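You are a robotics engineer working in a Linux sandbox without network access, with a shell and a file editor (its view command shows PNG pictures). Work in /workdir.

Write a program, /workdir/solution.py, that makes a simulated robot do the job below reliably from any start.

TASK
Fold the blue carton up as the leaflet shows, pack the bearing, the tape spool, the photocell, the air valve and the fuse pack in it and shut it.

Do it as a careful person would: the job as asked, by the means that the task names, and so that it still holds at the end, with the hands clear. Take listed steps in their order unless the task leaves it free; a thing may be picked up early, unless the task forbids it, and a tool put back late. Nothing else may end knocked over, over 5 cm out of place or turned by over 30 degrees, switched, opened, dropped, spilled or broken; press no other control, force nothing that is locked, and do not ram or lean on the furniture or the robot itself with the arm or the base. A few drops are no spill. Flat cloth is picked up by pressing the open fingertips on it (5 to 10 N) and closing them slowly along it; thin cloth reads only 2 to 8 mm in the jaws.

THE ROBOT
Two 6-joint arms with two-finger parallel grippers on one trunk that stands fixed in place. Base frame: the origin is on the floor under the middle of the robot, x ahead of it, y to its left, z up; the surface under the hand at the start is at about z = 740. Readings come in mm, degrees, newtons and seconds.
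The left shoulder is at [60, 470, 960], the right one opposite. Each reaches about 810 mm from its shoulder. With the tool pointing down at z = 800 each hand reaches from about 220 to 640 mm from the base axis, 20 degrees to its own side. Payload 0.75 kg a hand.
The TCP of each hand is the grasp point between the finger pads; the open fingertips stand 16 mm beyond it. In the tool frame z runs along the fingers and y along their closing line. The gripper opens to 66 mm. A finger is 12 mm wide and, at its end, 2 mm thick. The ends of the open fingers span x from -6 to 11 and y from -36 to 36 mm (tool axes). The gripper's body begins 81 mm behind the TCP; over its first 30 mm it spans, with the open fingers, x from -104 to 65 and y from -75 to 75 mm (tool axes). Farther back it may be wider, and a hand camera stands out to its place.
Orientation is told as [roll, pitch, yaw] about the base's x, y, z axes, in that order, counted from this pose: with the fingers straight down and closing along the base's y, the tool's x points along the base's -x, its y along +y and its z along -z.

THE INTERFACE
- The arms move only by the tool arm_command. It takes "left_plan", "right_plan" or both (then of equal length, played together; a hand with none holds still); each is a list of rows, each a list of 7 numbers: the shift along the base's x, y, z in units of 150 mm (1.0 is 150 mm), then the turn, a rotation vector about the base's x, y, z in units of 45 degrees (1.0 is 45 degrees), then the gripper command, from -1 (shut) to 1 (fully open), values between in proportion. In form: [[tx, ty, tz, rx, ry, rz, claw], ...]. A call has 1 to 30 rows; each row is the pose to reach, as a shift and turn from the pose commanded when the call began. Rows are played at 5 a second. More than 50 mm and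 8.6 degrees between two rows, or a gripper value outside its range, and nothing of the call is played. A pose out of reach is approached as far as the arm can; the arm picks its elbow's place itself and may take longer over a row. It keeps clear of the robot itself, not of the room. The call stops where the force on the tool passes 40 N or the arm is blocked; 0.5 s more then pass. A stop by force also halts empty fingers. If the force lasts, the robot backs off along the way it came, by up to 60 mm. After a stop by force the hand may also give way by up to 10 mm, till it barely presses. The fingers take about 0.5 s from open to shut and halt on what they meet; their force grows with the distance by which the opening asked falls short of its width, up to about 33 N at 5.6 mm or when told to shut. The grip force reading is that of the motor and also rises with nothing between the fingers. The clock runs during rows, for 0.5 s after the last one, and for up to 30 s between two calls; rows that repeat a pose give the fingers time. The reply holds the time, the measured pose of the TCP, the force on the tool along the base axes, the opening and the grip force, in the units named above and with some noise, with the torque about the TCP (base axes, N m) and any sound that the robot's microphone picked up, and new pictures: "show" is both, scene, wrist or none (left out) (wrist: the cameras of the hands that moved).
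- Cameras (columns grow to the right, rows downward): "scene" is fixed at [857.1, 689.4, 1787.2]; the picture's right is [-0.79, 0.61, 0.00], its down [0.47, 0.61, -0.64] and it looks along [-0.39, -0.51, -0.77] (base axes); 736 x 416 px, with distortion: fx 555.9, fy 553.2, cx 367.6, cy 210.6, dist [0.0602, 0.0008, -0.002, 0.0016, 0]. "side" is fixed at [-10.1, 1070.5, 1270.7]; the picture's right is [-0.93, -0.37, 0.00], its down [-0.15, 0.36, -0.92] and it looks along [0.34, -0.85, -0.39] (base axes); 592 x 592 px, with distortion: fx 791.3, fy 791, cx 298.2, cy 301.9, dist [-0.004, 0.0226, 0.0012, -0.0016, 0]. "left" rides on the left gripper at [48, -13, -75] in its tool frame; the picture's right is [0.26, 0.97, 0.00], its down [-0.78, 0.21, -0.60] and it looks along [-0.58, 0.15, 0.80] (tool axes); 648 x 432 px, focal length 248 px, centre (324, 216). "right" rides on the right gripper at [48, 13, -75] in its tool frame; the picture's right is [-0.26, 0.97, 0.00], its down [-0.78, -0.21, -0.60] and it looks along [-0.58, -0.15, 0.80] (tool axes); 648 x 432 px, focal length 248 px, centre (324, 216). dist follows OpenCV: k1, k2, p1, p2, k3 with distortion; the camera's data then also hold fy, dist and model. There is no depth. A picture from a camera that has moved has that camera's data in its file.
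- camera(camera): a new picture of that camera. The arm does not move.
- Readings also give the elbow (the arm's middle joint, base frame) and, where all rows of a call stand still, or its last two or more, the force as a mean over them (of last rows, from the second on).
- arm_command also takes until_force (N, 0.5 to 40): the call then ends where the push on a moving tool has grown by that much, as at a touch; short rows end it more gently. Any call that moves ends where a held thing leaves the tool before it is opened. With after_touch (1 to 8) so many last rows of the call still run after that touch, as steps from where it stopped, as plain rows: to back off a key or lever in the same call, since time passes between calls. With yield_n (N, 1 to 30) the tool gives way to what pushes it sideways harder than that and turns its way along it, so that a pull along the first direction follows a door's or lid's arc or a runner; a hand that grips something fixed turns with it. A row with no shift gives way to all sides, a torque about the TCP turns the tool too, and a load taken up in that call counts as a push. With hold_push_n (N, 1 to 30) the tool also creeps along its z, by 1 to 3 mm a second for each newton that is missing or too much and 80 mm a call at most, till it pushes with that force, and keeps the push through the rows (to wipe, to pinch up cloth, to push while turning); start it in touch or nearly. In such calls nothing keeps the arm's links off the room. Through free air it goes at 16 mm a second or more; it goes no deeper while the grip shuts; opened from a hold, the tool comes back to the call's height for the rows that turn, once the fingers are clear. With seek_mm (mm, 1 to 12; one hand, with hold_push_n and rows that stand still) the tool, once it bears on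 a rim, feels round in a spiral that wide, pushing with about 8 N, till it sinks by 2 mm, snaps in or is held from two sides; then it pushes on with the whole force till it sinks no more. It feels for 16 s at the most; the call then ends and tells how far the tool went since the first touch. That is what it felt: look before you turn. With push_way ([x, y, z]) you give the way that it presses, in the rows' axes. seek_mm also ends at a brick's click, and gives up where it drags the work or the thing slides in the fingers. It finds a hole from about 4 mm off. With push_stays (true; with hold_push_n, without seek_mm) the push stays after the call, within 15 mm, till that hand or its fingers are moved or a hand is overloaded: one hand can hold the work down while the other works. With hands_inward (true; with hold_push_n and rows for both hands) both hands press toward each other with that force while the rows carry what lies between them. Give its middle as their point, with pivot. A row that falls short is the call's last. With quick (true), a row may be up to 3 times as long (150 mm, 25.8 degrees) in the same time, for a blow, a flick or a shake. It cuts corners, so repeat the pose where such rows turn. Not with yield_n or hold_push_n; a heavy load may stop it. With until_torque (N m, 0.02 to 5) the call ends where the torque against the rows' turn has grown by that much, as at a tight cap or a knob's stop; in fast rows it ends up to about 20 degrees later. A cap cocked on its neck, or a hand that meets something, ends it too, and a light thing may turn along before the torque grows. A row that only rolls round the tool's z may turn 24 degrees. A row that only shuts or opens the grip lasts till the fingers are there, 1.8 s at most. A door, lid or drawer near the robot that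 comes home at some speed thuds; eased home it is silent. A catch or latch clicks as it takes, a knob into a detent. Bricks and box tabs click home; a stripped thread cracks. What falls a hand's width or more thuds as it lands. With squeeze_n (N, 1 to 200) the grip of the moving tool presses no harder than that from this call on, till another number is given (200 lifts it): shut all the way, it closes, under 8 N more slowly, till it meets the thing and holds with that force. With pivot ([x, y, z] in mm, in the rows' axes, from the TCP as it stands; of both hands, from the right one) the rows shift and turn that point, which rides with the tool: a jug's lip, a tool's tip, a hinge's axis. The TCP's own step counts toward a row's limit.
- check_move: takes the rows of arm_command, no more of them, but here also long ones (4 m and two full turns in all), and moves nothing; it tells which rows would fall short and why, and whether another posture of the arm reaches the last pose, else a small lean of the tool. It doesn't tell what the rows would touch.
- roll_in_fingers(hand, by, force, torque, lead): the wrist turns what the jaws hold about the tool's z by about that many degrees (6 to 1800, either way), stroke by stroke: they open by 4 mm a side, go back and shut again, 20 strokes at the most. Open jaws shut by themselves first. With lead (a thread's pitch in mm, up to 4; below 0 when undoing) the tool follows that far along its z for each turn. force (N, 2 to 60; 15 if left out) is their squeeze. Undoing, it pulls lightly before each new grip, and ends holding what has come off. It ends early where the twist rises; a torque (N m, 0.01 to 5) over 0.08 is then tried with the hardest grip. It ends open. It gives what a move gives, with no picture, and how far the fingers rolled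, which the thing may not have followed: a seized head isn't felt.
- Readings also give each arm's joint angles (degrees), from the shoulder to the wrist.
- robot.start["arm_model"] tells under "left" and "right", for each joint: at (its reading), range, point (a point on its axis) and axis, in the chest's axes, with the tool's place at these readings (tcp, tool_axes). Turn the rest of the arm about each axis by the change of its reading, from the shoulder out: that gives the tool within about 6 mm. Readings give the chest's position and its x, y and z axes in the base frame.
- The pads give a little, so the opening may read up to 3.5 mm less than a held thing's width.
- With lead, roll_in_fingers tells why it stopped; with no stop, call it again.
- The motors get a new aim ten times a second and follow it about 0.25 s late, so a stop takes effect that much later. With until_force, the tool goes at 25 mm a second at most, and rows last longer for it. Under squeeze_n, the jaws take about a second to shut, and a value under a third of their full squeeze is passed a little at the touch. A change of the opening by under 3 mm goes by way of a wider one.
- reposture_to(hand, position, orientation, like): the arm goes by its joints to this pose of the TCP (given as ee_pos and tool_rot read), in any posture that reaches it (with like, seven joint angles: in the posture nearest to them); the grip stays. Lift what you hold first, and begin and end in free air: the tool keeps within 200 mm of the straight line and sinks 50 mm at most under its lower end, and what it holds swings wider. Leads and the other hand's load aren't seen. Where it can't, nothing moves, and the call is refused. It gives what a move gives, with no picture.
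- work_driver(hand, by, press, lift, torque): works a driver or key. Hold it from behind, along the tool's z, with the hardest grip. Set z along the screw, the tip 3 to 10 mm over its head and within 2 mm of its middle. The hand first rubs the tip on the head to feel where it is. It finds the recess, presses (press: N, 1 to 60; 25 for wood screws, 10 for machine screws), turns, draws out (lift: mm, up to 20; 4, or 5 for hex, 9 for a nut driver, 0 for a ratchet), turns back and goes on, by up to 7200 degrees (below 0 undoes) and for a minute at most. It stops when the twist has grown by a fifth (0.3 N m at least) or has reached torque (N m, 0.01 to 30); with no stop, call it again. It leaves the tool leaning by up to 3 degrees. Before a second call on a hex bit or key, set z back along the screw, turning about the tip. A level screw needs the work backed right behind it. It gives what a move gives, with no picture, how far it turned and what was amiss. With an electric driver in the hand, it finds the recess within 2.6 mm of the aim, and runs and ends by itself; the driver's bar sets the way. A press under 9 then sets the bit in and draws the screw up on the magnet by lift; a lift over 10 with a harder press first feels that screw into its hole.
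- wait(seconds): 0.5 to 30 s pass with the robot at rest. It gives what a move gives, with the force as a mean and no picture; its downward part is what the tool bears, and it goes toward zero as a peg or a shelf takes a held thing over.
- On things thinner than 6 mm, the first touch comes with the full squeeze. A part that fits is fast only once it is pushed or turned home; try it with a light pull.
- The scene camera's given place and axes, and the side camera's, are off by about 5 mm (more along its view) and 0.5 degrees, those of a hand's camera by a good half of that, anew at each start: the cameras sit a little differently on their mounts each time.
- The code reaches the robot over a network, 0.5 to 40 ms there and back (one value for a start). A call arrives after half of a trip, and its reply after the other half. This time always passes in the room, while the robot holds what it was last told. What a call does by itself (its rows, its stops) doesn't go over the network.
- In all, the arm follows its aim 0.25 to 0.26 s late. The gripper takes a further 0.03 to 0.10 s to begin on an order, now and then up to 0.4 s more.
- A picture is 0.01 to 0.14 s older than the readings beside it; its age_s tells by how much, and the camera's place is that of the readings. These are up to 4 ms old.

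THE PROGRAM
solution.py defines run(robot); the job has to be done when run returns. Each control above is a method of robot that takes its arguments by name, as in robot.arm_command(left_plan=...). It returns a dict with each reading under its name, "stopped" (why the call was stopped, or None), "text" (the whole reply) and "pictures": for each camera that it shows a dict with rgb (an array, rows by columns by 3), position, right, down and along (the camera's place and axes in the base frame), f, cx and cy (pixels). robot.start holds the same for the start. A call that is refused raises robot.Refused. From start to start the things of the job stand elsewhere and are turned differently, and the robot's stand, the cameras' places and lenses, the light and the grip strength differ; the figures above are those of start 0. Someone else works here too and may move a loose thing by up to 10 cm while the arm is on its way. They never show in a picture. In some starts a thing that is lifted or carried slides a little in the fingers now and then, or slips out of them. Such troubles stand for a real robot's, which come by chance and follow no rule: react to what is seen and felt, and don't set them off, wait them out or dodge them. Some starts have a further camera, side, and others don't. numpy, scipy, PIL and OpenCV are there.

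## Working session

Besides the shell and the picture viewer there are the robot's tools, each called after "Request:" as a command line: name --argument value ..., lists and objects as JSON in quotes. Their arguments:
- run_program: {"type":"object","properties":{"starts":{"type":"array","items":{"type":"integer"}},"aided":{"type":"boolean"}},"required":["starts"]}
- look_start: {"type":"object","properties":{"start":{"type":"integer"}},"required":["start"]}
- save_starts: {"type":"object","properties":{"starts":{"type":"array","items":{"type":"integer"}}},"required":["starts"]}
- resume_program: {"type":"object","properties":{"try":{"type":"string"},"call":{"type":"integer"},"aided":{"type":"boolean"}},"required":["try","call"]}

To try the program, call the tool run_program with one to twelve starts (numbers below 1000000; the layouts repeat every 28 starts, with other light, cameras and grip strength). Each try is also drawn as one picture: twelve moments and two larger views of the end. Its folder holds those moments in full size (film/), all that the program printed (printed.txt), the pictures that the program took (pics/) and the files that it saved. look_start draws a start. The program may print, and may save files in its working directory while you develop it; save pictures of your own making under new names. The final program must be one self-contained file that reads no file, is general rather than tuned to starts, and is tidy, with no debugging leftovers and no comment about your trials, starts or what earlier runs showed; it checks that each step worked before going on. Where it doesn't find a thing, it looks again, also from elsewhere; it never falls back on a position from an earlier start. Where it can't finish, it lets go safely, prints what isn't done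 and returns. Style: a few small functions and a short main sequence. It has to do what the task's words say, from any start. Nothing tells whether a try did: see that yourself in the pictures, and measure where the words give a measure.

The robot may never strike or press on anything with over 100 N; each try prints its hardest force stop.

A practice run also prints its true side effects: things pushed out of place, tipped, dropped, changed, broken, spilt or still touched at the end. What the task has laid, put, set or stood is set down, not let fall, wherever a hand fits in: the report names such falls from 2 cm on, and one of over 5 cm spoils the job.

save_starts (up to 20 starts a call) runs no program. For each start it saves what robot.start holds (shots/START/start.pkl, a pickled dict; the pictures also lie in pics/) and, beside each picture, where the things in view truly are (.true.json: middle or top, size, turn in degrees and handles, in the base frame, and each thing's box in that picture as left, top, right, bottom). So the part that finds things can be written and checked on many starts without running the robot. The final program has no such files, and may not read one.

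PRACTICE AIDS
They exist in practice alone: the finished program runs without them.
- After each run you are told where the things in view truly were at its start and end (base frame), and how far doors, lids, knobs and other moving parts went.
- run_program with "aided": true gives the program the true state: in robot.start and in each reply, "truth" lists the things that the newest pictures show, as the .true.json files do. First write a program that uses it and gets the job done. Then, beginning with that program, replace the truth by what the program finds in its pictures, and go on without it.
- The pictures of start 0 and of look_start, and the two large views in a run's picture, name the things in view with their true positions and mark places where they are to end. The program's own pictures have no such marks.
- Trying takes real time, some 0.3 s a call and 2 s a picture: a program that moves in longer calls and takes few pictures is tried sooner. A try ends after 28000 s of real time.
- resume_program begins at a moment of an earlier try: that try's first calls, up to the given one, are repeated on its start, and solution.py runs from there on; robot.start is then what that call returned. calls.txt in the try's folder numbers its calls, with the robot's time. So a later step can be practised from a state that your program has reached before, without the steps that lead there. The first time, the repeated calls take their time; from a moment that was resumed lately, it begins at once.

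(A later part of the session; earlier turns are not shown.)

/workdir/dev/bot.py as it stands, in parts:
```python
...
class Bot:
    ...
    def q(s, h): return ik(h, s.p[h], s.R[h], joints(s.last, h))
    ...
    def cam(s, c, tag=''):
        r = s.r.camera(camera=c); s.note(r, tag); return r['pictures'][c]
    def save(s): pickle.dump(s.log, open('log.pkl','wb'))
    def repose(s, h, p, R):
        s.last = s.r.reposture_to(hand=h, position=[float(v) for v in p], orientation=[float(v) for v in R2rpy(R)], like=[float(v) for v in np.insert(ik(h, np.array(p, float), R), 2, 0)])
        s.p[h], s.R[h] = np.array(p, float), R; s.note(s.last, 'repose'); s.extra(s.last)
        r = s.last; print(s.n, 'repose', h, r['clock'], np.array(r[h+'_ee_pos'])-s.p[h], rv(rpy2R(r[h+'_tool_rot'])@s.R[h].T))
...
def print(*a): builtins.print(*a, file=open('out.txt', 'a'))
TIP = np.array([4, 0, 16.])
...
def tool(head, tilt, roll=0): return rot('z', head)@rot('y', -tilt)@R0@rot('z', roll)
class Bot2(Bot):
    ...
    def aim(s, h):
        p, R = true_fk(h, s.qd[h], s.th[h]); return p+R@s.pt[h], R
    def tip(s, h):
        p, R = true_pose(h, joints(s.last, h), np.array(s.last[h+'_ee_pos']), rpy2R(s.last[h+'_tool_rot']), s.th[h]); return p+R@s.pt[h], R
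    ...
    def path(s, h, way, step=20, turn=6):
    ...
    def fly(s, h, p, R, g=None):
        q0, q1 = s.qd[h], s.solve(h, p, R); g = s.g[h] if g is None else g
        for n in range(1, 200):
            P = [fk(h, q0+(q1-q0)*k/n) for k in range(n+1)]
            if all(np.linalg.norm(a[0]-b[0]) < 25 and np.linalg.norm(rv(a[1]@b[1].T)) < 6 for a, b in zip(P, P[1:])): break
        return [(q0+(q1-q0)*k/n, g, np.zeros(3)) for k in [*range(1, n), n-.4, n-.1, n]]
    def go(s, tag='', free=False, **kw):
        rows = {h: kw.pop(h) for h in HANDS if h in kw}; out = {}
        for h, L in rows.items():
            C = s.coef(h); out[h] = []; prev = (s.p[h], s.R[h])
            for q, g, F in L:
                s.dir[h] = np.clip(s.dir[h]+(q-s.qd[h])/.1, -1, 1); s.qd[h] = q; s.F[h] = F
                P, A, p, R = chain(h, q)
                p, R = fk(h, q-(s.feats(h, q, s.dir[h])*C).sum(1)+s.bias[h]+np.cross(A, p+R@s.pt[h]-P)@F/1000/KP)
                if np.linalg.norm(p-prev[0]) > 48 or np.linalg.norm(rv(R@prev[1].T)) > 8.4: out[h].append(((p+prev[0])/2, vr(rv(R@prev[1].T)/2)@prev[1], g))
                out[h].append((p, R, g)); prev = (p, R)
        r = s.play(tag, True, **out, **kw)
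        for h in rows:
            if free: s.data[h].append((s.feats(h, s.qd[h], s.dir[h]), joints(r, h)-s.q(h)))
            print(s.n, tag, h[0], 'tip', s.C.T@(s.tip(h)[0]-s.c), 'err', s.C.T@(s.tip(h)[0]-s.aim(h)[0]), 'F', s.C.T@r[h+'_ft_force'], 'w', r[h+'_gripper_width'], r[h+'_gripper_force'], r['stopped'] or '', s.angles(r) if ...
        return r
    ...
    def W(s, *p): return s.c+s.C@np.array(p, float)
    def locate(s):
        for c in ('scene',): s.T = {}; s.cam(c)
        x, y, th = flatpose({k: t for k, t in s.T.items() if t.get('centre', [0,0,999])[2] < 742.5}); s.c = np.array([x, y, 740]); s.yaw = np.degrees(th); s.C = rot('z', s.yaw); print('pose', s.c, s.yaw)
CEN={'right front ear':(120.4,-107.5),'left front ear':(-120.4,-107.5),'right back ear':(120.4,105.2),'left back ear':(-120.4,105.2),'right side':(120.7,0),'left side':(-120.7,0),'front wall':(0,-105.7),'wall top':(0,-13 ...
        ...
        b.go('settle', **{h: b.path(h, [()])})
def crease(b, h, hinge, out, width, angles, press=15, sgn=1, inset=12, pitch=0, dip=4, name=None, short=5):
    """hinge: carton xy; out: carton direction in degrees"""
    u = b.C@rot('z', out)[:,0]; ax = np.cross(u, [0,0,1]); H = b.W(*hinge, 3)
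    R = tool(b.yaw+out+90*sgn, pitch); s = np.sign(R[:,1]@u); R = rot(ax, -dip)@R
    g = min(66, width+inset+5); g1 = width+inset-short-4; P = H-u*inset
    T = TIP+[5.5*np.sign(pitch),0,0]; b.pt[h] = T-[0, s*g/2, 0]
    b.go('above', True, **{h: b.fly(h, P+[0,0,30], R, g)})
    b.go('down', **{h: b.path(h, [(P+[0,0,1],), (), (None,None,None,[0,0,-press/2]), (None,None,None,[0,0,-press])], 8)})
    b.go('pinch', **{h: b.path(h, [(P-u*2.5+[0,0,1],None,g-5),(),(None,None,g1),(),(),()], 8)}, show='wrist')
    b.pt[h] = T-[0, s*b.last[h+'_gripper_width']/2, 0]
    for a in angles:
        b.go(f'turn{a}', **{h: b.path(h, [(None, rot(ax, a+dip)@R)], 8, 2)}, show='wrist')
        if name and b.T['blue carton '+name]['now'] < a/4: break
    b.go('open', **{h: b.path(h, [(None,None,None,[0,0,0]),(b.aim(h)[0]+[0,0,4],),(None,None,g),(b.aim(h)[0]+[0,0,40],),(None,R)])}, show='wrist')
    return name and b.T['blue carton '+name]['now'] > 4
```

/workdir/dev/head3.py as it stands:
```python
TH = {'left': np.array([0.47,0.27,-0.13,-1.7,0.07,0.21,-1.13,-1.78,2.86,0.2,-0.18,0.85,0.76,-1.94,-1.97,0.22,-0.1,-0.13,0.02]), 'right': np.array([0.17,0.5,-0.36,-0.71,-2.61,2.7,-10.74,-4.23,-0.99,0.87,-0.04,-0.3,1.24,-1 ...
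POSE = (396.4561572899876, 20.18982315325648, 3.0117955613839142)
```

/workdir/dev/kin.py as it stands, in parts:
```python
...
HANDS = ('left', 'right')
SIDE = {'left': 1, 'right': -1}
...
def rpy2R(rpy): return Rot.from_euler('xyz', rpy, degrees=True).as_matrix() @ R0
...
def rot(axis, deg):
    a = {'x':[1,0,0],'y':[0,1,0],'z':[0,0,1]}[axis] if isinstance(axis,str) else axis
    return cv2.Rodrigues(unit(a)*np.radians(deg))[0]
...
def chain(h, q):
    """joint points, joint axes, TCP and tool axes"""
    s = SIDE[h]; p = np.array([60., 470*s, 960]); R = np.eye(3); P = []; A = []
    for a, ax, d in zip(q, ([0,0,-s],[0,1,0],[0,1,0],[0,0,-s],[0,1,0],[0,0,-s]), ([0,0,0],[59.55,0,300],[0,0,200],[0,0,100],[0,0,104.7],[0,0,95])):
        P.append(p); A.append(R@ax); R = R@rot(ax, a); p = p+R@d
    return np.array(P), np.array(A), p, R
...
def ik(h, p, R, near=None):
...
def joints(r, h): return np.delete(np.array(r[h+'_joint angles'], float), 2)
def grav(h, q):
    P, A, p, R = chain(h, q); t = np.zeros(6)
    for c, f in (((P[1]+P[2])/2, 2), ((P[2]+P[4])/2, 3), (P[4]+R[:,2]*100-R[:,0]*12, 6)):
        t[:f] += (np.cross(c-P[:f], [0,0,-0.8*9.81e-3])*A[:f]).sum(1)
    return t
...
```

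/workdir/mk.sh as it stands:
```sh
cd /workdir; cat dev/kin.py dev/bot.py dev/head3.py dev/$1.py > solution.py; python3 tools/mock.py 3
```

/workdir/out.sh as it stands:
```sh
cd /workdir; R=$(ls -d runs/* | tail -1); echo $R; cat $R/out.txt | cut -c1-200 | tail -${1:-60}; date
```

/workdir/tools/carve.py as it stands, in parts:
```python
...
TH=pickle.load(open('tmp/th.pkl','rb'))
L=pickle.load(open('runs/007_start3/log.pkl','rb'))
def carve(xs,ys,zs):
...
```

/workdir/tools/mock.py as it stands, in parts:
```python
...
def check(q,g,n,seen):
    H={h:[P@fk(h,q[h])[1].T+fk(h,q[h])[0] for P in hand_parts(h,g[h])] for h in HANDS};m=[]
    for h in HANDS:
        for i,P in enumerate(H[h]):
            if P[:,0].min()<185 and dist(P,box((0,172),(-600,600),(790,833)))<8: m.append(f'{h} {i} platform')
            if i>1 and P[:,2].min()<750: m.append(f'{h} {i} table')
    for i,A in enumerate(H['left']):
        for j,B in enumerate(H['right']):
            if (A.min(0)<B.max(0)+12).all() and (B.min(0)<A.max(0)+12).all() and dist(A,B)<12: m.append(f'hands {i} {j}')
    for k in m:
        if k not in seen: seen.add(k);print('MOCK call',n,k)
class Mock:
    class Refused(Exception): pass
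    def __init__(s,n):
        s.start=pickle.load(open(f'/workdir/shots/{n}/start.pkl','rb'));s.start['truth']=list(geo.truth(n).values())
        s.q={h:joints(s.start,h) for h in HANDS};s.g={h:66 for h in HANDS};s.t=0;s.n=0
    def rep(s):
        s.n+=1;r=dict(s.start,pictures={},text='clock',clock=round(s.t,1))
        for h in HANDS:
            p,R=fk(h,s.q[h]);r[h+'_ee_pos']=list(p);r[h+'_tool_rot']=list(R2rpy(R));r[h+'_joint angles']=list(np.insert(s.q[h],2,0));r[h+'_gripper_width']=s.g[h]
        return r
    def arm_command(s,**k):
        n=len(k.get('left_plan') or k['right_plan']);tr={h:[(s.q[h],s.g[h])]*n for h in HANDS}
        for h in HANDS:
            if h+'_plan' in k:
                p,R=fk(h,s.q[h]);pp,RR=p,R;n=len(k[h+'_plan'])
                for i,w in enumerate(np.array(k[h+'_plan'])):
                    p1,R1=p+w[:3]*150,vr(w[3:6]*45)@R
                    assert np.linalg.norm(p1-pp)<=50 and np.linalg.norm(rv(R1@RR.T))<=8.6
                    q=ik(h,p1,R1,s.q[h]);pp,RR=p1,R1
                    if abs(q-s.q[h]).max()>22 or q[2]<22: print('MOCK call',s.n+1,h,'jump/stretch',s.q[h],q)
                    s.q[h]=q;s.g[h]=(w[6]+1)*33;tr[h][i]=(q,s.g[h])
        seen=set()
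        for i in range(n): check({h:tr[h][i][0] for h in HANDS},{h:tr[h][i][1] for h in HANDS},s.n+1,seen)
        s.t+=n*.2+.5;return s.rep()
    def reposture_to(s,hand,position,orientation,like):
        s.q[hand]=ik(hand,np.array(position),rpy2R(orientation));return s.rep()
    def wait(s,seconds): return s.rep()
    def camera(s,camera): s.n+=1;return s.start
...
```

```bash
cd /workdir; python3 - <<'EOF'
s=open('dev/bot.py').read()
s=s[:s.index('def crease')]
s+='''def ang(b, name): return b.T['blue carton '+name]['now']
def crease(b, h, hinge, out, width, angles=(20,40), press=14, sgn=1, inset=12, pitch=0, dip=4, short=4):
    """hinge: carton xy; out: carton direction in degrees"""
    u = b.C@rot('z', out)[:,0]; ax = np.cross(u, [0,0,1]); H = b.W(*hinge, 3)
    R1 = tool(b.yaw+out+90*sgn, pitch); s = np.sign(R1[:,1]@u); R = rot(ax, -dip)@R1
    g = min(66, width+inset+5); g1 = width+inset-short-4; P = H-u*inset+[0,0,1]
    T = TIP+[5.5*np.sign(pitch),0,0]; b.pt[h] = T-[0, s*g/2, 0]
    b.go('above', True, **{h: b.fly(h, P+[0,0,30], R, g)})
    b.go('down', **{h: b.path(h, [(P,), (), (None,None,None,[0,0,-press/2]), (None,None,None,[0,0,-press])], 8)})
    b.go('pinch', **{h: b.path(h, [(P-u*2.5,None,g-5),(),(None,None,g1),(),(),()], 8)}, show='wrist')
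    b.pt[h] = T-[0, s*b.last[h+'_gripper_width']/2, 0]
    for i, a in enumerate(angles):
        b.go(f'turn{a}', **{h: b.path(h, [(None,None,g1-3.2*i),(None, rot(ax, a)@R1)], 8, 3)}, show='wrist')
    b.go('open', **{h: b.path(h, [(None,None,None,[0,0,0]),(b.aim(h)[0]+[0,0,10],),(None,None,g),(b.aim(h)[0]+[0,0,50],),(None,R)])}, show='wrist')
def sweep(b, h, hinge, out, width, a0, tops, sgn=1, pitch=0, lean=15, press=8):
    u = b.C@rot('z', out)[:,0]; z = np.array([0,0,1.]); ax = np.cross(u, z); H = b.W(*hinge, 2.5)
    R1 = tool(b.yaw+out+90*sgn, pitch); s = np.sign(R1[:,1]@u)
    b.pt[h] = TIP+[5.5*np.sign(pitch), s*33, 0]
    d = lambda a: u*np.cos(np.radians(a))+z*np.sin(np.radians(a))
    def at(a):
        t = np.interp(a, [50, 110], [lean, 0]); k = min(14, width*d(a)[2]-3)
        return H+width*d(a)+1.5*d(a-90)-k*d(max(a, 90-t)), rot(ax, -t)@R1
    p, R = at(a0)
    b.go('above', True, **{h: b.fly(h, p+u*8+z*45, R, 66)})
    b.go('behind', **{h: b.path(h, [(p+u*8,), (p,)], 8)})
    for top in tops:
        b.go(f'sweep{top}', **{h: b.path(h, [at(a) for a in np.linspace(a0, top, int(abs(top-a0)/8)+2)], 8)}, show='wrist'); a0 = top
    if press: b.go('press', **{h: b.path(h, [(None,None,None,[0,0,-press]),()])}, show='wrist')
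    b.go('back', **{h: b.path(h, [(None,None,None,[0,0,0])]+[at(a) for a in np.linspace(a0, a0/2, 6)]+[(at(a0/2)[0]+u*5+z*40,)], 8)}, show='wrist')
def hold(b, h, xy, R, f=14):
    b.pt[h] = TIP
    b.go('above', True, **{h: b.fly(h, b.W(*xy,70), R, 0)})
    b.go('hold', **{h: b.path(h, [(b.W(*xy,5),), (), (None,None,None,[0,0,-f/2]), (None,None,None,[0,0,-f])], 10)})
def unhold(b, h, up=80):
    b.go('up', **{h: b.path(h, [(None,None,None,[0,0,0]), (b.aim(h)[0]+[0,0,up],)], 15)})
'''
open('dev/bot.py','w').write(s)
EOF
cat > dev/e10.py <<'EOF'
def run(robot):
    b = Bot2(robot, TH); b.c = np.array([*POSE[:2], 740]); b.yaw = yaw = np.degrees(POSE[2]); b.C = C = rot('z', yaw); W = b.W; L, R = HANDS
    try:
        for h in HANDS: b.repose(h, [400, 350*SIDE[h], 1000], rpy2R([0,0,0])); b.qd[h] = b.q(h)
        crease(b, R, (92,215), 0, 39.4, sgn=-1)
        hold(b, L, (0,30), tool(-60,30))
        sweep(b, R, (92,215), 0, 39.4, max(ang(b, 'right lid wing'), 15), (60,120,160,180), sgn=-1)
        unhold(b, L)
        crease(b, R, (0,282.9), 90, 39.5, sgn=1)
        hold(b, L, (0,60), tool(-60,30))
        sweep(b, R, (0,282.9), 90, 39.5, max(ang(b, 'lid flap'), 15), (60,120,160,180), sgn=1)
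        unhold(b, L); b.locate()
        crease(b, L, (96.5,-40), 0, 48.2)
        hold(b, R, (-20,55), tool(75,30))
        sweep(b, L, (96.5,-40), 0, 48.2, max(ang(b, 'right side'), 15), (60,120,140,160,180), pitch=10)
        b.cam('side')
    except Stop: pass
    finally:
        b.save()
EOF
sh mk.sh e10
```

```text
MOCK call 4 right 4 platform
MOCK call 12 right 4 platformTraceback (most recent call last):
  File "/workdir/tools/mock.py", line 46, in <module>
    os.chdir('/workdir/tmp');open('out.txt','w');m=Mock(int(sys.argv[1]));runpy.run_path('/workdir/solution.py')['run'](m);print('ok',m.n,'calls',m.t,'s')
                                                                          ~~~~~~~~~~~~~~~~~~~~~~~~~~~~~~~~~~~~~~~~~~~~~^^^
  File "/workdir/solution.py", line 265, in run
    sweep(b, R, (0,282.9), 90, 39.5, max(ang(b, 'lid flap'), 15), (60,120,160,180), sgn=1)
                                         ~~~^^^^^^^^^^^^^^^
  File "/workdir/solution.py", line 218, in ang
    def ang(b, name): return b.T['blue carton '+name]['now']
                             ~~~^^^^^^^^^^^^^^^^^^^^^
KeyError: 'blue carton lid flap'
```

```bash
cd /workdir; cat >> dev/bot.py <<'EOF'
def ang(b, name): return b.T.get('blue carton '+name, {'now':0})['now']
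def drag(b, c1, yaw1):
    pts = {'left': (0,-40), 'right': (0,200)}; Rs = {'left': tool(-50,10), 'right': tool(50,10)}
    for h in HANDS: b.pt[h] = TIP+[5.5,0,0]
    b.go('above', True, **{h: b.fly(h, b.W(*pts[h],40), Rs[h], 20) for h in HANDS})
    b.go('down', **{h: b.path(h, [(b.W(*pts[h],4.5),),(),(None,None,None,[0,0,-5])], 8) for h in HANDS})
    goal = {h: b.tip(h)[0]-b.W(*pts[h],0)+[*c1,740]+rot('z',yaw1)@[*pts[h],0] for h in HANDS}
    for i in range(3):
        d = {h: (goal[h]-b.tip(h)[0])*[1,1,0] for h in HANDS}
        b.go('drag', **{h: b.path(h, [(b.aim(h)[0]+d[h],),(),()], 6) for h in HANDS})
    b.go('relax', **{h: b.path(h, [(b.tip(h)[0],),(),(None,None,None,[0,0,0]),(b.tip(h)[0]+[0,0,70],)], 12) for h in HANDS})
    b.locate()
EOF
python3 - <<'EOF'
s=open('dev/e10.py').read()
s=s.replace("        crease(b, R, (92","        drag(b, (405,50), 180); b.go('away', True, left=b.fly(L, [350,250,900], tool(-40,0)))\n        crease(b, R, (92").replace("unhold(b, L); b.locate()","unhold(b, L); b.go('away', True, right=b.fly(R, [350,-250,900], tool(40,0))); b.locate()")
open('dev/e10.py','w').write(s)
s=open('dev/bot.py').read()
s=s.replace("""    def locate(s):
""","""    def locate(s):
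        if hasattr(s.r, 'rep'): s.c = np.array([405,50,740.]); s.yaw = 180; s.C = rot('z', 180); return
""")
open('dev/bot.py','w').write(s)
EOF
sh mk.sh e10
```

```text
MOCK call 58 hands 6 6
MOCK call 59 hands 6 6
MOCK call 60 hands 6 6
MOCK call 61 hands 6 6
ok 62 calls 126.7 s
```

```bash
cd /workdir; sed -i 's/hold(b, R, (-20,55), tool(75,30))/hold(b, R, (-30,60), tool(65,38))/' dev/e10.py; sh mk.sh e10
```

```text
MOCK call 58 hands 6 6
MOCK call 59 hands 6 6
MOCK call 60 hands 6 6
MOCK call 61 hands 6 6
ok 62 calls 126.9 s
```

Request:
run_program --starts '[3]' --aided true

```text
start 3: the program ran to its end; ended at 142 s after 62 calls; force stops 0; side effects: kit box is still touched; picture: runs/021_start3/film.png
truly, at the start (base frame, mm): blue carton middle [396.0, 20.0, 741.0], turned 173.0 degrees; bearing middle [374.0, 360.0, 749.0], turned -137.0 degrees; blue carton inside top [396.0, 19.0, 743.0], turned 173.0 degrees; tape spool middle [529.0, 282.0, 749.0], turned 66.0 degrees; photocell middle [266.0, 235.0, 749.0], turned -103.0 degrees; air valve middle [468.0, -368.0, 750.0], turned -5.0 degrees; fuse pack middle [299.0, -407.0, 749.0], turned -82.0 degrees; blue carton right front ear middle [291.0, 142.0, 741.0], turned to -0.0 degrees (shut 90.0, open 0.0); blue carton front wall middle [410.0, 125.0, 741.0], turned to -0.0 degrees (shut 90.0, open 0.0); blue carton wall top middle [414.0, 152.0, 741.0], turned to -0.0 degrees (shut 90.0, open 0.0); blue carton inner wall middle [417.0, 179.0, 741.0], turned to 0.0 degrees (shut 90.0, open 0.0); blue carton right side middle [277.0, 36.0, 741.0], turned to 0.0 degrees (shut 90.0, open 0.0); blue carton right lid wing middle [260.0, -173.0, 741.0], turned to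 0.0 degrees (shut 90.0, open 0.0); blue carton lid middle [370.0, -184.0, 741.0], turned to 0.0 degrees (shut 90.0, open 0.0); blue carton back wall middle [383.0, -85.0, 741.0], turned to -0.0 degrees (shut 90.0, open 0.0); blue carton right back ear middle [263.0, -68.0, 741.0], turned to 0.0 degrees (shut 90.0, open 0.0)
truly, at the end (base frame, mm): blue carton middle [471.0, 34.0, 741.0], turned 178.0 degrees; bearing middle [374.0, 360.0, 749.0], turned -137.0 degrees; blue carton inside top [471.0, 32.0, 743.0], turned 178.0 degrees; tape spool middle [529.0, 282.0, 749.0], turned 66.0 degrees; photocell middle [266.0, 235.0, 749.0], turned -103.0 degrees; air valve middle [468.0, -368.0, 750.0], turned -5.0 degrees; fuse pack middle [299.0, -407.0, 749.0], turned -82.0 degrees; blue carton back wall middle [467.0, -72.0, 742.0], turned to 0.4 degrees (shut 90.0, open 0.0); blue carton right side middle [351.0, 39.0, 746.0], turned to 11.8 degrees (shut 90.0, open 0.0); blue carton right front ear middle [356.0, 146.0, 747.0], turned to 0.3 degrees (shut 90.0, open 0.0); blue carton right back ear middle [348.0, -67.0, 747.0], turned to 1.3 degrees (shut 90.0, open 0.0); blue carton left back ear middle [588.0, -76.0, 742.0], turned to 1.3 degrees (shut 90.0, open 0.0); blue carton lid middle [463.0, -172.0, 742.0], turned to -0.4 degrees (shut 90.0, open 0.0); blue carton left side middle [592.0, 29.0, 742.0], turned to 0.3 degrees (shut 90.0, open 0.0); blue carton right lid wing middle [354.0, -171.0, 749.0], turned to 23.6 degrees (shut 90.0, open 0.0); blue carton left lid wing middle [574.0, -180.0, 742.0], turned to 0.1 degrees (shut 90.0, open 0.0)
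truly, parts that move: blue carton right front ear turns from 90 (shut) to 0 (open) degrees: -0 at the start, -0 to 0.3 on the way, 0.3 at the end; blue carton front wall turns from 90 (shut) to 0 (open) degrees: -0 at the start, -0 to 0.3 on the way, 0.2 at the end; blue carton wall top turns from 90 (shut) to 0 (open) degrees: -0 at the start, -0 to -0 on the way, 0 at the end; blue carton inner wall turns from 90 (shut) to 0 (open) degrees: 0 at the start, 0 to 0 on the way, -0 at the end; blue carton right side turns from 90 (shut) to 0 (open) degrees: 0 at the start, 0 to 29.5 on the way, 11.8 at the end; blue carton right lid wing turns from 90 (shut) to 0 (open) degrees: 0 at the start, 0 to 50.5 on the way, 23.6 at the end; blue carton lid turns from 90 (shut) to 0 (open) degrees: 0 at the start, -0.4 to 1.2 on the way, -0.4 at the end; blue carton back wall turns from 90 (shut) to 0 (open) degrees: -0 at the start, -0.5 to 3.3 on the way, 0.4 at the end
```

```bash
cd /workdir; sh out.sh 80 | grep -v "above\|repose"
```

```text
runs/021_start3
4 down l tip [  0.3 -39.8   4. ] err [ 0.3  0.2 -0.5] F [-2.3  0.7 11.3] w 19.9 0.3  
4 down r tip [  1.2 200.8   2.1] err [ 1.2  0.8 -2.3] F [-1.  -1.7  5.5] w 19.8 0.0  
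5 drag l tip [  2.  -71.6   4.3] err [ 1.4 -1.3 -0.2] F [-5.1  5.5 -0.5] w 19.8 0.2  
5 drag r tip [-28.2 170.3   2. ] err [ 2.3  2.7 -2.5] F [5.8 7.6 9.8] w 19.8 0.0  
6 drag l tip [  1.6 -71.8   4.1] err [ 2.1 -2.9 -0.4] F [ 9.2 -8.2 12.1] w 19.8 0.0  
6 drag r tip [-29.  169.9   1.8] err [ 2.6  4.2 -2.6] F [ 8.5 10.1 11.2] w 19.8 0.0  
7 drag l tip [  0.9 -71.8   4. ] err [ 2.2 -4.6 -0.5] F [ 10.2 -10.1  13.8] w 19.8 0.1  
7 drag r tip [-29.8 169.8   1.8] err [ 2.1  5.6 -2.7] F [ 7.8 12.  10.5] w 19.8 0.0  
8 relax l tip [  1.9 -72.9  71.4] err [ 1.  -1.1 -2.7] F [ 0.4 -0.3 -5. ] w 19.8 0.0  
8 relax r tip [-30.1 169.5  69.3] err [-0.2 -0.3 -2.6] F [-0.8  0.2 -5.2] w 19.8 0.0  
9 away l tip [  54.8 -201.8  157.9] err [-0.2 -1.8 -2.1] F [-6.4  4.9 -0.8] w 19.8 0.1  
11 down r tip [ 81.  217.7   2.6] err [ 1.   2.7 -1.4] F [-2.8  1.6 19.5] w 56.2 0.0  
12 pinch r tip [ 83.1 217.3   2.4] err [ 5.6  2.3 -1.6] F [ 5.2  6.1 19.7] w 48.1 16.3  [408, 47, 742, 178, 0] rlw=2.4
13 turn20 r tip [ 86.  217.    2.3] err [ 4.3  2.  -1.5] F [11.4  6.9 22.3] w 46.5 10.4  [408, 48, 742, 178, 0] rlw=30.0
14 turn40 r tip [ 85.2 216.3   1.1] err [ 3.6  1.3 -2.6] F [12.1  4.5 26.9] w 41.9 9.4  [407, 49, 742, 179, 0] rlw=50.5
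15 open r tip [ 82.1 214.8  54. ] err [ 0.4 -0.2  0.3] F [-4.8 -6.5 -2.3] w 55.9 0.0  [411, 51, 742, 179, 0] rlw=22.2
17 hold l tip [-0.3 30.3  6.1] err [-0.3  0.3  1.1] F [-2.6  1.2 15.4] w 0.0 25.6  
19 behind r tip [126.8 215.4   4.4] err [ 0.8  0.4 -0.1] F [3.4 6.  2.2] w 66.0 0.0  
20 sweep60 r tip [116.6 215.   20.7] err [ 6.6 -0.  -1.5] F [8.2 6.  1.7] w 66.0 0.7  [411, 51, 741, 180, 0] rlw=38.2 bw=0.9 l=1.2
21 sweep120 r tip [ 90.4 217.6  22.2] err [ 9.8  2.6 -3. ] F [12.3 10.8  2.5] w 66.0 0.7  [417, 58, 741, -175, 0] rlw=47.6 bw=0.0 l=0.3
22 sweep160 r tip [ 76.8 215.4  11.9] err [11.5  0.4 -1.9] F [13.8  9.7  5.4] w 66.0 0.5  [420, 63, 741, -171, 0] rlw=37.3
23 sweep180 r tip [ 61.4 215.9   3.4] err [11.8  0.9 -0.6] F [15.8 12.4  9. ] w 66.0 0.2  [420, 66, 741, -167, 0] rlw=30.5
24 press r tip [ 60.4 215.8   2.8] err [10.8  0.8 -1.2] F [18.4 13.7 21.7] w 66.0 0.2  
25 back r tip [ 98.5 215.3  67.4] err [-0.   0.3 -0.5] F [-0.   1.2 -4.2] w 66.0 0.2  rlw=23.7
26 up l tip [ 3.6 31.2 86.1] err [3.6 1.2 1.1] F [ 0.8  0.1 -5.8] w 0.0 25.9  
28 down r tip [  1.1 273.6   1.7] err [ 1.1  2.7 -2.3] F [-0.5 -3.4 18. ] w 56.5 0.0  
29 pinch r tip [  0.9 270.4   1.9] err [ 0.9  2.  -2.1] F [ 4.8  2.4 16.3] w 43.9 1.0  [415, 58, 742, -166, 0]
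30 turn20 r tip [  0.7 276.    1.7] err [ 0.7  1.3 -1.9] F [ 6.5  7.9 19.4] w 42.1 0.0  
31 turn40 r tip [  0.6 274.3   0.5] err [ 0.6 -0.4 -3.1] F [ 4.9 10.2 24.8] w 37.5 0.0  
32 open r tip [ -1.4 276.6  54.5] err [-1.4  1.9  0.9] F [-7.1 -4.6 -3.2] w 56.5 0.0  [415, 60, 742, -166, 0]
34 hold l tip [ 1.5 61.6  6.2] err [1.5 1.6 1.2] F [-0.3  2.  15.2] w 0.0 26.0  
36 behind r tip [ -0.6 319.5   4.8] err [-0.6 -0.1  0.5] F [5.5 3.2 1.8] w 65.5 0.0  
37 sweep60 r tip [ -0.1 300.1  22.2] err [-0.1 -0.8 -0. ] F [6.9 3.8 1.4] w 65.5 0.1  [415, 60, 741, -166, 0]
38 sweep120 r tip [  0.  271.6  25.8] err [0.  0.2 0.4] F [5.3 5.9 1.5] w 65.5 0.0  
39 sweep160 r tip [ -0.4 256.8  14.4] err [-0.4  0.6  0.5] F [6.2 5.3 2.2] w 65.5 0.1  
40 sweep180 r tip [  0.2 240.9   4.7] err [0.2 0.5 0.7] F [6.7 5.4 1.2] w 65.5 0.1  
41 press r tip [  1.6 240.3   2.5] err [ 1.6 -0.1 -1.5] F [ 3.9  4.1 10. ] w 65.1 0.0  
42 back r tip [ -0.5 289.5  68.5] err [-0.5  0.1  0.5] F [ 0.9  0.2 -4.9] w 65.5 0.2  
43 up l tip [ 1.7 62.2 86.6] err [1.7 2.2 1.6] F [ 0.1  0.2 -4.5] w 0.0 25.8  
44 away r tip [ 55.7 300.6 159.9] err [ 0.7  0.6 -0.1] F [-6.2 -5.  -1.5] w 65.5 0.0  
46 down l tip [ 85.6 -42.1   4.5] err [ 1.1 -2.1  0.5] F [-3.2  0.5 22. ] w 64.5 0.0  
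47 pinch l tip [ 86.1 -41.3   4.3] err [ 4.1 -1.3  0.3] F [ 1.2 -3.4 24.9] w 56.7 15.6  [415, 60, 742, -166, 0]
48 turn20 l tip [ 89.5 -41.3   4.3] err [ 3.2 -1.3  0.6] F [ 8.9 -6.8 22.6] w 55.4 11.3  [415, 60, 741, -166, 0] rs=26.4
49 turn40 l tip [ 88.1 -41.    1.8] err [ 1.8 -1.  -1.9] F [ 9.9 -4.8 25.5] w 46.5 0.2  [417, 60, 742, -166, 0] rs=7.3
50 open l tip [ 86.3 -37.7  54.7] err [0.  2.3 1. ] F [-4.8  7.8 -3.6] w 65.1 0.1  [418, 59, 741, -166, 0]
52 hold r tip [-30.5  60.    6.4] err [-0.5  0.   1.4] F [ 1.1  0.3 17.5] w 0.0 23.9  
54 behind l tip [142.1 -39.5   3.5] err [ 1.1  0.5 -0.9] F [ 2.9 -5.4  1.6] w 65.1 0.0  
55 sweep60 l tip [136.7 -37.3  24.5] err [17.8  2.7 -5.3] F [ 11.3 -10.2   0.5] w 66.0 3.4  [419, 59, 746, -166, 3] bw=3.3 rs=22.1 rbe=1.7 lbe=3.1
56 sweep120 l tip [102.1 -39.2  27.5] err [21.4  0.8 -5.4] F [ 15.5 -12.1   0.6] w 66.0 2.6  [445, 47, 744, -174, 2] bw=2.0 rs=29.5 lbe=1.9
57 sweep140 l tip [ 95.5 -35.3  20.2] err [24.2  4.7 -5.4] F [13.  -8.9  3.9] w 66.0 3.5  [452, 44, 741, -176, 0] bw=0.2 rs=25.5
58 sweep160 l tip [ 90.7 -35.3   9.9] err [26.3  4.7 -5.9] F [ 16.3 -13.2   5. ] w 66.0 3.1  [458, 41, 741, -178, 0] rs=12.6
59 sweep180 l tip [ 74.4 -31.2   6. ] err [29.1  8.8  2. ] F [ 24.8 -18.9  18.7] w 65.8 2.3  [472, 32, 741, 179, 0] rs=8.3
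60 press l tip [ 73.6 -31.1   5.1] err [28.3  8.9  1.1] F [ 22.5 -13.1  25.7] w 66.0 3.0  [473, 31, 741, 178, 0] rs=7.5
61 back l tip [104.  -39.8  77.7] err [1.  0.2 1. ] F [-0.5 -0.1 -4.8] w 65.1 0.1  [471, 34, 741, 178, 0] rs=11.8
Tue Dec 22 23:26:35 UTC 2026
```

```bash
cd /workdir; cat > tools/pv.py <<'EOF'
# usage: pv.py cols scale crop(x0,y0,x1,y1 or -) call[:cam] ...   (latest run, or RUN=dir)
import sys,os,glob,pickle,cv2,numpy as np
R=os.environ.get('RUN') or sorted(glob.glob('/workdir/runs/*'))[-1]
L=pickle.load(open(R+'/log.pkl','rb'));cols=int(sys.argv[1]);sc=float(sys.argv[2]);ims=[]
for a in sys.argv[4:]:
    n,*c=a.split(':');P=L[int(n)]['r']['pictures']
    for k in (c or list(P)):
        im=np.ascontiguousarray(P[k]['rgb'][:,:,::-1])
        if sys.argv[3]!='-': x0,y0,x1,y1=map(int,sys.argv[3].split(','));im=im[y0:y1,x0:x1]
        im=cv2.resize(im,None,fx=sc,fy=sc,interpolation=cv2.INTER_CUBIC if sc>1 else cv2.INTER_AREA);cv2.putText(im,f"{n} {k} {L[int(n)]['tag']}",(3,14),0,.5,(0,255,255),1);ims.append(im)
H=max(i.shape[0] for i in ims);W=max(i.shape[1] for i in ims);o=np.zeros((H*((len(ims)+cols-1)//cols),W*cols,3),np.uint8)
for i,im in enumerate(ims): o[i//cols*H:i//cols*H+im.shape[0],i%cols*W:i%cols*W+im.shape[1]]=im
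cv2.imwrite('/workdir/tmp/m.png',o)
EOF
python3 tools/pv.py 2 2.4 200,90,480,230 12 13 14 47 48 49
```

```text
(no output)
```

View /workdir/tmp/m.png

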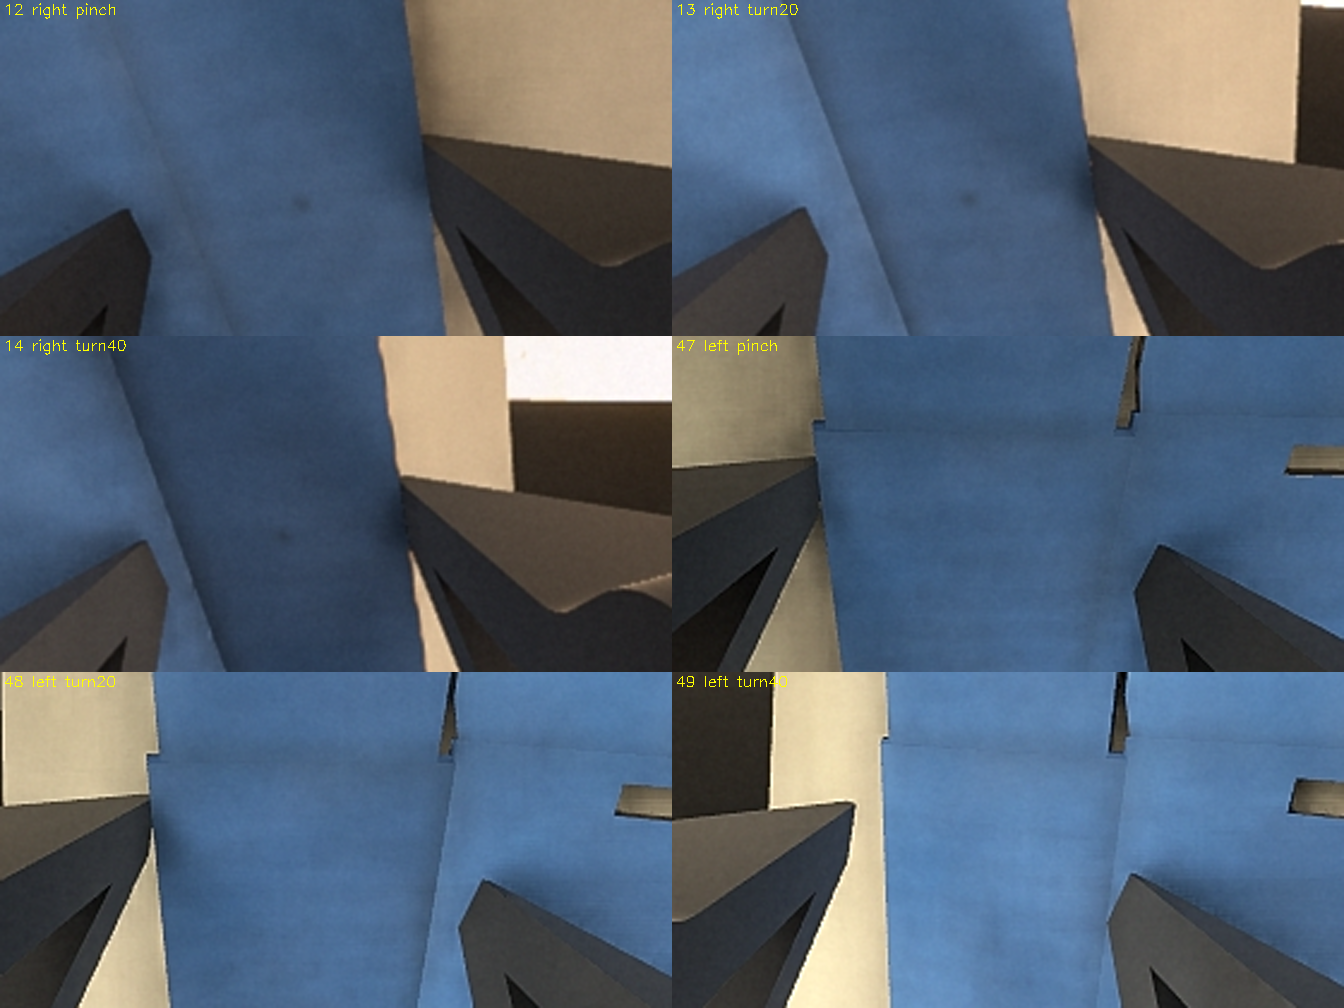

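```bash
cd /workdir; cat > tools/frc.py <<'EOF'
import sys,os,glob,pickle;sys.path[:0]=['/workdir/dev']
from kin import *
KP = np.radians([43, 265, 227, 10, 37, 10.4])
R=sys.argv[1];L=pickle.load(open(R+'/log.pkl','rb'));h=sys.argv[2]
np.set_printoptions(precision=2)
for n in range(int(sys.argv[3]),int(sys.argv[4])+1):
    e=L[n];q=joints(e['last'],h);qc=ik(h,e['p'][h],e['R'][h],q);t=grav(h,q)
    d=q-qc-np.array([0,.1,.1,0,0,0])-np.array([0,.11,.11,.55,.55,0])*t
    P,A,p,Rr=chain(h,q);J=np.cross(A,p+Rr[:,2]*16-P)/1000/KP[:,None];sd=np.array([.11,.15+.08*abs(t[1]),.15+.1*abs(t[2]),.23,.2,.2])
    F=np.linalg.lstsq(J/sd[:,None],d/sd,rcond=None)[0]
    print(n,e['tag'],'d',d,'F',F,'raw',e['last'][h+'_ft_force'],'g',t[[1,2,3,4]])
EOF
python3 tools/frc.py runs/021_start3 right 18 25;python3 tools/frc.py runs/021_start3 left 53 58; python3 tools/frc.py runs/021_start3 right 52 56; python3 tools/frc.py runs/019_start3 left 13 34
```

```text
18 above d [-0.08  0.87 -0.44  0.26  0.17  0.03] F [-0.12 -0.37 -1.28] raw [4.7, 7.0, -2.8] g [5.73 2.6  0.09 0.1 ]
19 behind d [ 0.18 -0.57  0.36 -0.2   0.01  0.31] F [-0.43  0.01  2.63] raw [-3.4, -6.0, 2.2] g [6.03 2.29 0.08 0.09]
20 sweep60 d [ 0.89 -0.44  0.56  0.27  0.47 -0.31] F [-2.65 -0.57  8.79] raw [-8.2, -6.0, 1.7] g [6.14 2.47 0.06 0.09]
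21 sweep120 d [ 0.88 -0.51  1.25 -0.15  0.35 -0.79] F [-1.8  -0.63 -6.68] raw [-12.3, -10.8, 2.5] g [ 6.79  2.6  -0.05  0.  ]
22 sweep160 d [ 1.18 -0.66  1.14 -0.    0.51 -0.8 ] F [-2.31 -0.56 -5.13] raw [-13.8, -9.7, 5.4] g [ 7.    2.61 -0.05  0.  ]
23 sweep180 d [ 1.15 -0.91  1.38  0.04  0.54 -0.74] F [-2.46 -0.67 -5.95] raw [-15.8, -12.4, 9.0] g [ 7.2   2.63 -0.05 -0.  ]
24 press d [ 1.15 -1.54  0.8   0.26  1.13 -0.68] F [-3.05 -1.1   6.84] raw [-18.4, -13.7, 21.7] g [ 7.21  2.63 -0.05 -0.  ]
25 back d [-0.05  1.15  0.25 -0.23  0.04  0.05] F [ 0.13 -0.2  -2.36] raw [0.0, -1.2, -4.2] g [ 6.32  2.85 -0.01  0.07]
53 above d [-0.07  0.89 -0.29 -0.16 -0.    0.27] F [ 0.27 -0.17 -0.38] raw [3.9, -7.2, -2.8] g [6.23 2.83 0.04 0.28]
54 behind d [ 0.17 -0.39  0.13  0.09 -0.14 -0.05] F [-0.16 -0.3   0.43] raw [-2.9, 5.4, 1.6] g [6.51 2.54 0.04 0.27]
55 sweep60 d [ 2.2  -0.11  0.51 -0.11  0.6   0.64] F [-7.59  6.21 30.19] raw [-11.3, 10.2, 0.5] g [6.61 2.75 0.01 0.26]
56 sweep120 d [ 1.92 -0.3   1.24  0.44  0.85 -0.48] F [ -3.04  -0.83 -12.83] raw [-15.5, 12.1, 0.6] g [ 7.26  2.89 -0.14  0.12]
57 sweep140 d [ 2.49 -0.28  1.04  0.18  1.05 -0.1 ] F [ -3.67  -1.33 -18.85] raw [-13.0, 8.9, 3.9] g [ 7.39  2.89 -0.14  0.12]
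58 sweep160 d [ 2.62 -0.24  1.02  0.18  1.69 -0.07] F [ -5.05   0.28 -17.  ] raw [-16.3, 13.2, 5.0] g [ 7.49  2.86 -0.14  0.12]
52 hold d [-0.03 -2.47 -1.1   0.82 -0.6  -0.33] F [0.18 0.11 5.04] raw [-1.1, -0.3, 17.5] g [ 8.15  3.08 -0.15  0.25]
53 above d [-0.03 -2.47 -1.1   0.82 -0.5  -0.43] F [-0.31 -0.49  5.79] raw [-2.4, -1.9, 17.8] g [ 8.15  3.08 -0.15  0.25]
54 behind d [-0.03 -2.47 -1.21  0.82 -0.5  -0.43] F [-0.33 -0.51  5.86] raw [-1.9, -1.0, 19.0] g [ 8.16  3.08 -0.15  0.25]
55 sweep60 d [-0.13 -2.47 -1.21  0.92 -0.5  -0.43] F [-0.65 -1.1   7.11] raw [-1.5, -2.0, 19.9] g [ 8.16  3.08 -0.15  0.25]
56 sweep120 d [-2.13 -2.47 -1.21  0.92 -0.5  -0.63] F [-3.47 -8.01 17.12] raw [2.6, -3.8, 17.6] g [ 8.16  3.08 -0.15  0.25]
13 in d [-1.7  -0.4   0.55 -1.49 -0.13  0.28] F [0.26 4.87 3.5 ] raw [-0.7, 10.6, 2.6] g [ 5.77  2.17 -0.12  0.01]
14 F4 arc6 d [-1.85  1.06  0.57 -0.44 -0.5  -0.88] F [1.81 3.2  3.84] raw [1.9, 8.1, -5.0] g [ 5.75  2.2  -0.12  0.01]
15 F4 arc10 d [-2.01  1.07  0.63 -0.25 -0.49 -0.84] F [1.91 3.54 5.3 ] raw [1.6, 7.2, -4.9] g [ 5.73  2.23 -0.12  0.02]
16 F4 arc13 d [-1.98  1.01  0.6  -0.03 -0.39 -0.79] F [1.71 3.69 6.55] raw [2.6, 6.6, -5.4] g [ 5.72  2.26 -0.13  0.02]
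17 F4 arc16 d [-1.96  0.93  0.7   0.19 -0.48 -1.05] F [1.99 3.25 6.45] raw [1.4, 7.6, -4.6] g [ 5.71  2.29 -0.13  0.03]
18 F4 arc20 d [-1.99  0.86  0.77  0.26 -0.38 -1.05] F [1.77 3.66 7.64] raw [1.8, 6.4, -3.5] g [ 5.69  2.32 -0.13  0.04]
19 F4 arc25 d [-1.9   0.76  0.85  0.39 -0.48 -0.97] F [1.99 3.07 7.01] raw [0.4, 6.3, -1.8] g [ 5.68  2.37 -0.13  0.05]
20 F4 arc30 d [-1.75  0.78  0.7  -0.21 -0.48 -0.38] F [1.85 2.79 4.51] raw [0.0, 7.4, -2.3] g [ 5.68  2.42 -0.13  0.06]
21 F4 arc36 d [-1.7   0.61  0.71 -0.1  -0.35 -0.3 ] F [1.53 3.07 5.59] raw [-0.1, 6.7, -1.6] g [ 5.68  2.48 -0.14  0.07]
22 F4 arc42 d [-1.4   0.41  0.6  -0.34 -0.31 -0.09] F [1.3  2.46 3.71] raw [1.0, 7.2, -1.6] g [ 5.69  2.54 -0.14  0.09]
23 F4 arc50 d [-1.5   0.37  0.72  0.21 -0.29 -0.52] F [1.29 2.74 6.19] raw [0.3, 5.9, 0.2] g [ 5.71  2.6  -0.14  0.1 ]
24 F4 arc60 d [-1.12  0.29  0.24  0.35  0.25 -0.31] F [-0.17  3.74  8.14] raw [-0.9, 4.6, 1.0] g [ 5.79  2.7  -0.15  0.12]
25 rel d [ 0.16  0.8  -0.32  0.26 -0.12 -0.2 ] F [ 0.36 -0.99 -1.09] raw [4.6, -5.2, -3.2] g [ 5.37  2.5  -0.15  0.07]
26 re d [-0.59 -0.38  0.51  0.68 -0.06 -0.94] F [0.24 1.44 5.2 ] raw [-4.3, 4.8, 1.2] g [ 5.97  2.67 -0.14  0.12]
27 rel d [ 0.27  0.72 -0.46  0.15 -0.2  -0.11] F [ 0.5  -1.49 -2.38] raw [3.4, -4.3, -4.2] g [ 5.32  2.59 -0.15  0.08]
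28 re d [-0.4  -0.47  0.41  0.3  -0.25 -0.19] F [0.64 0.22 1.86] raw [-4.1, 5.6, 1.3] g [ 6.15  2.75 -0.13  0.15]
29 rel d [ 0.17  0.82 -0.46  0.13  0.01 -0.01] F [ 0.03 -0.58 -0.74] raw [4.1, -4.5, -4.1] g [ 5.32  2.58 -0.16  0.08]
30 re d [-0.17 -0.53  0.31 -0.37  0.14  0.52] F [-0.24  0.98  0.42] raw [-4.0, 5.7, 2.7] g [ 6.34  2.78 -0.12  0.17]
31 rel d [-0.03  0.82 -0.66  0.23  0.21 -0.11] F [-0.38  0.58  1.82] raw [4.6, -4.7, -4.2] g [ 5.33  2.59 -0.16  0.07]
32 re d [-0.27 -0.74  0.52 -0.09  0.05 -0.24] F [-0.07  1.    1.5 ] raw [-2.8, 5.8, 2.9] g [ 6.51  2.77 -0.12  0.17]
33 rel d [-0.03  0.82 -0.66 -0.27  0.21  0.19] F [-0.4   0.62  0.28] raw [5.1, -5.5, -3.8] g [ 5.33  2.59 -0.16  0.08]
34 re d [-0.21 -0.56  0.36 -0.67  0.21  0.53] F [-0.28  1.2  -0.42] raw [-3.4, 5.0, 3.0] g [ 6.66  2.72 -0.11  0.17]
```

```bash
cd /workdir; python3 - <<'EOF'
s=open('dev/bot.py').read()
s=s.replace("hasattr(s.r, 'rep')","type(s.r).__name__ == 'Mock'")
s=s.replace("k = min(14, width*d(a)[2]-3)","k = min(14, width*d(a0)[2]-2)").replace("dip=4,","dip=5.5,")
s=s.replace("'F', s.C.T@r[h+'_ft_force'], 'w'","'F', s.C.T@r[h+'_ft_force'], 'dq', (joints(r, h)-s.q(h))[[0]], 'w'")
open('dev/bot.py','w').write(s)
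EOF
cat > dev/e10.py <<'EOF'
def run(robot):
    b = Bot2(robot, TH); b.c = np.array([*POSE[:2], 740]); b.yaw = yaw = np.degrees(POSE[2]); b.C = C = rot('z', yaw); W = b.W; L, R = HANDS
    try:
        for h in HANDS: b.repose(h, [400, 350*SIDE[h], 1000], rpy2R([0,0,0])); b.qd[h] = b.q(h)
        drag(b, (405,50), 180); b.go('away', True, right=b.fly(R, [350,-250,900], tool(40,0)))
        crease(b, L, (96.5,-30), 0, 48.2)
        hold(b, R, (-20,30), tool(70,38,-60), 18)
        sweep(b, L, (96.5,-45), 0, 48.2, max(ang(b, 'right side'), 7), (30,45,60,75,90,105,120,140,160,180), pitch=20, lean=25)
        b.cam('side')
    except Stop: pass
    finally:
        b.save()
EOF
sh mk.sh e10
```

```text
MOCK call 16 hands 6 6
MOCK call 17 hands 6 6
MOCK call 17 hands 7 6
MOCK call 17 right 2 table
MOCK call 17 right 4 table
MOCK call 17 right 5 table
MOCK call 18 right 2 table
MOCK call 18 right 4 table
MOCK call 18 right 5 table
MOCK call 19 right 2 table
MOCK call 19 right 4 table
MOCK call 19 right 5 table
MOCK call 19 left 4 platform
MOCK call 20 left 4 platform
MOCK call 20 right 2 table
MOCK call 20 right 4 table
MOCK call 20 right 5 table
MOCK call 21 right 2 table
MOCK call 21 right 4 table
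MOCK call 21 right 5 table
MOCK call 22 left jump/stretch [ 60.3  23.6 120.3 -55.   11.2  20.2] [ 58.2  23.6 118.4 -30.4  11.1  -4.9]
MOCK call 22 right 2 table
MOCK call 22 right 4 table
MOCK call 22 right 5 table
MOCK call 23 right 2 table
MOCK call 23 right 4 table
MOCK call 23 right 5 table
MOCK call 24 right 2 table
MOCK call 24 right 4 table
MOCK call 24 right 5 table
MOCK call 25 right 2 table
MOCK call 25 right 4 table
MOCK call 25 right 5 table
MOCK call 26 right 2 table
MOCK call 26 right 4 table
MOCK call 26 right 5 table
MOCK call 27 right 2 table
MOCK call 27 right 4 table
MOCK call 27 right 5 table
MOCK call 28 right 2 table
MOCK call 28 right 4 table
MOCK call 28 right 5 table
MOCK call 29 right 2 table
MOCK call 29 right 4 table
MOCK call 29 right 5 table
MOCK call 30 right 2 table
MOCK call 30 right 4 table
MOCK call 30 right 5 table
MOCK call 31 right 2 table
MOCK call 31 right 4 table
MOCK call 31 right 5 table
ok 32 calls 57.89999999999999 s
```

```bash
cd /workdir; sed -i 's/hold(b, R, (-20,30), tool(70,38,-60), 18)/hold(b, R, (-20,45), tool(70,40), 18)/; s/pitch=20, lean=25/pitch=25, lean=15/' dev/e10.py; sed -i "s/if i>1 and P\[:,2\].min()<750/if i>1 and P[:,2].min()<715/; s/        seen=set()/        seen=SEEN/; s/^class Mock/SEEN=set()\nclass Mock/" tools/mock.py; sh mk.sh e10
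```

```text
ok 32 calls 56.09999999999999 s
```

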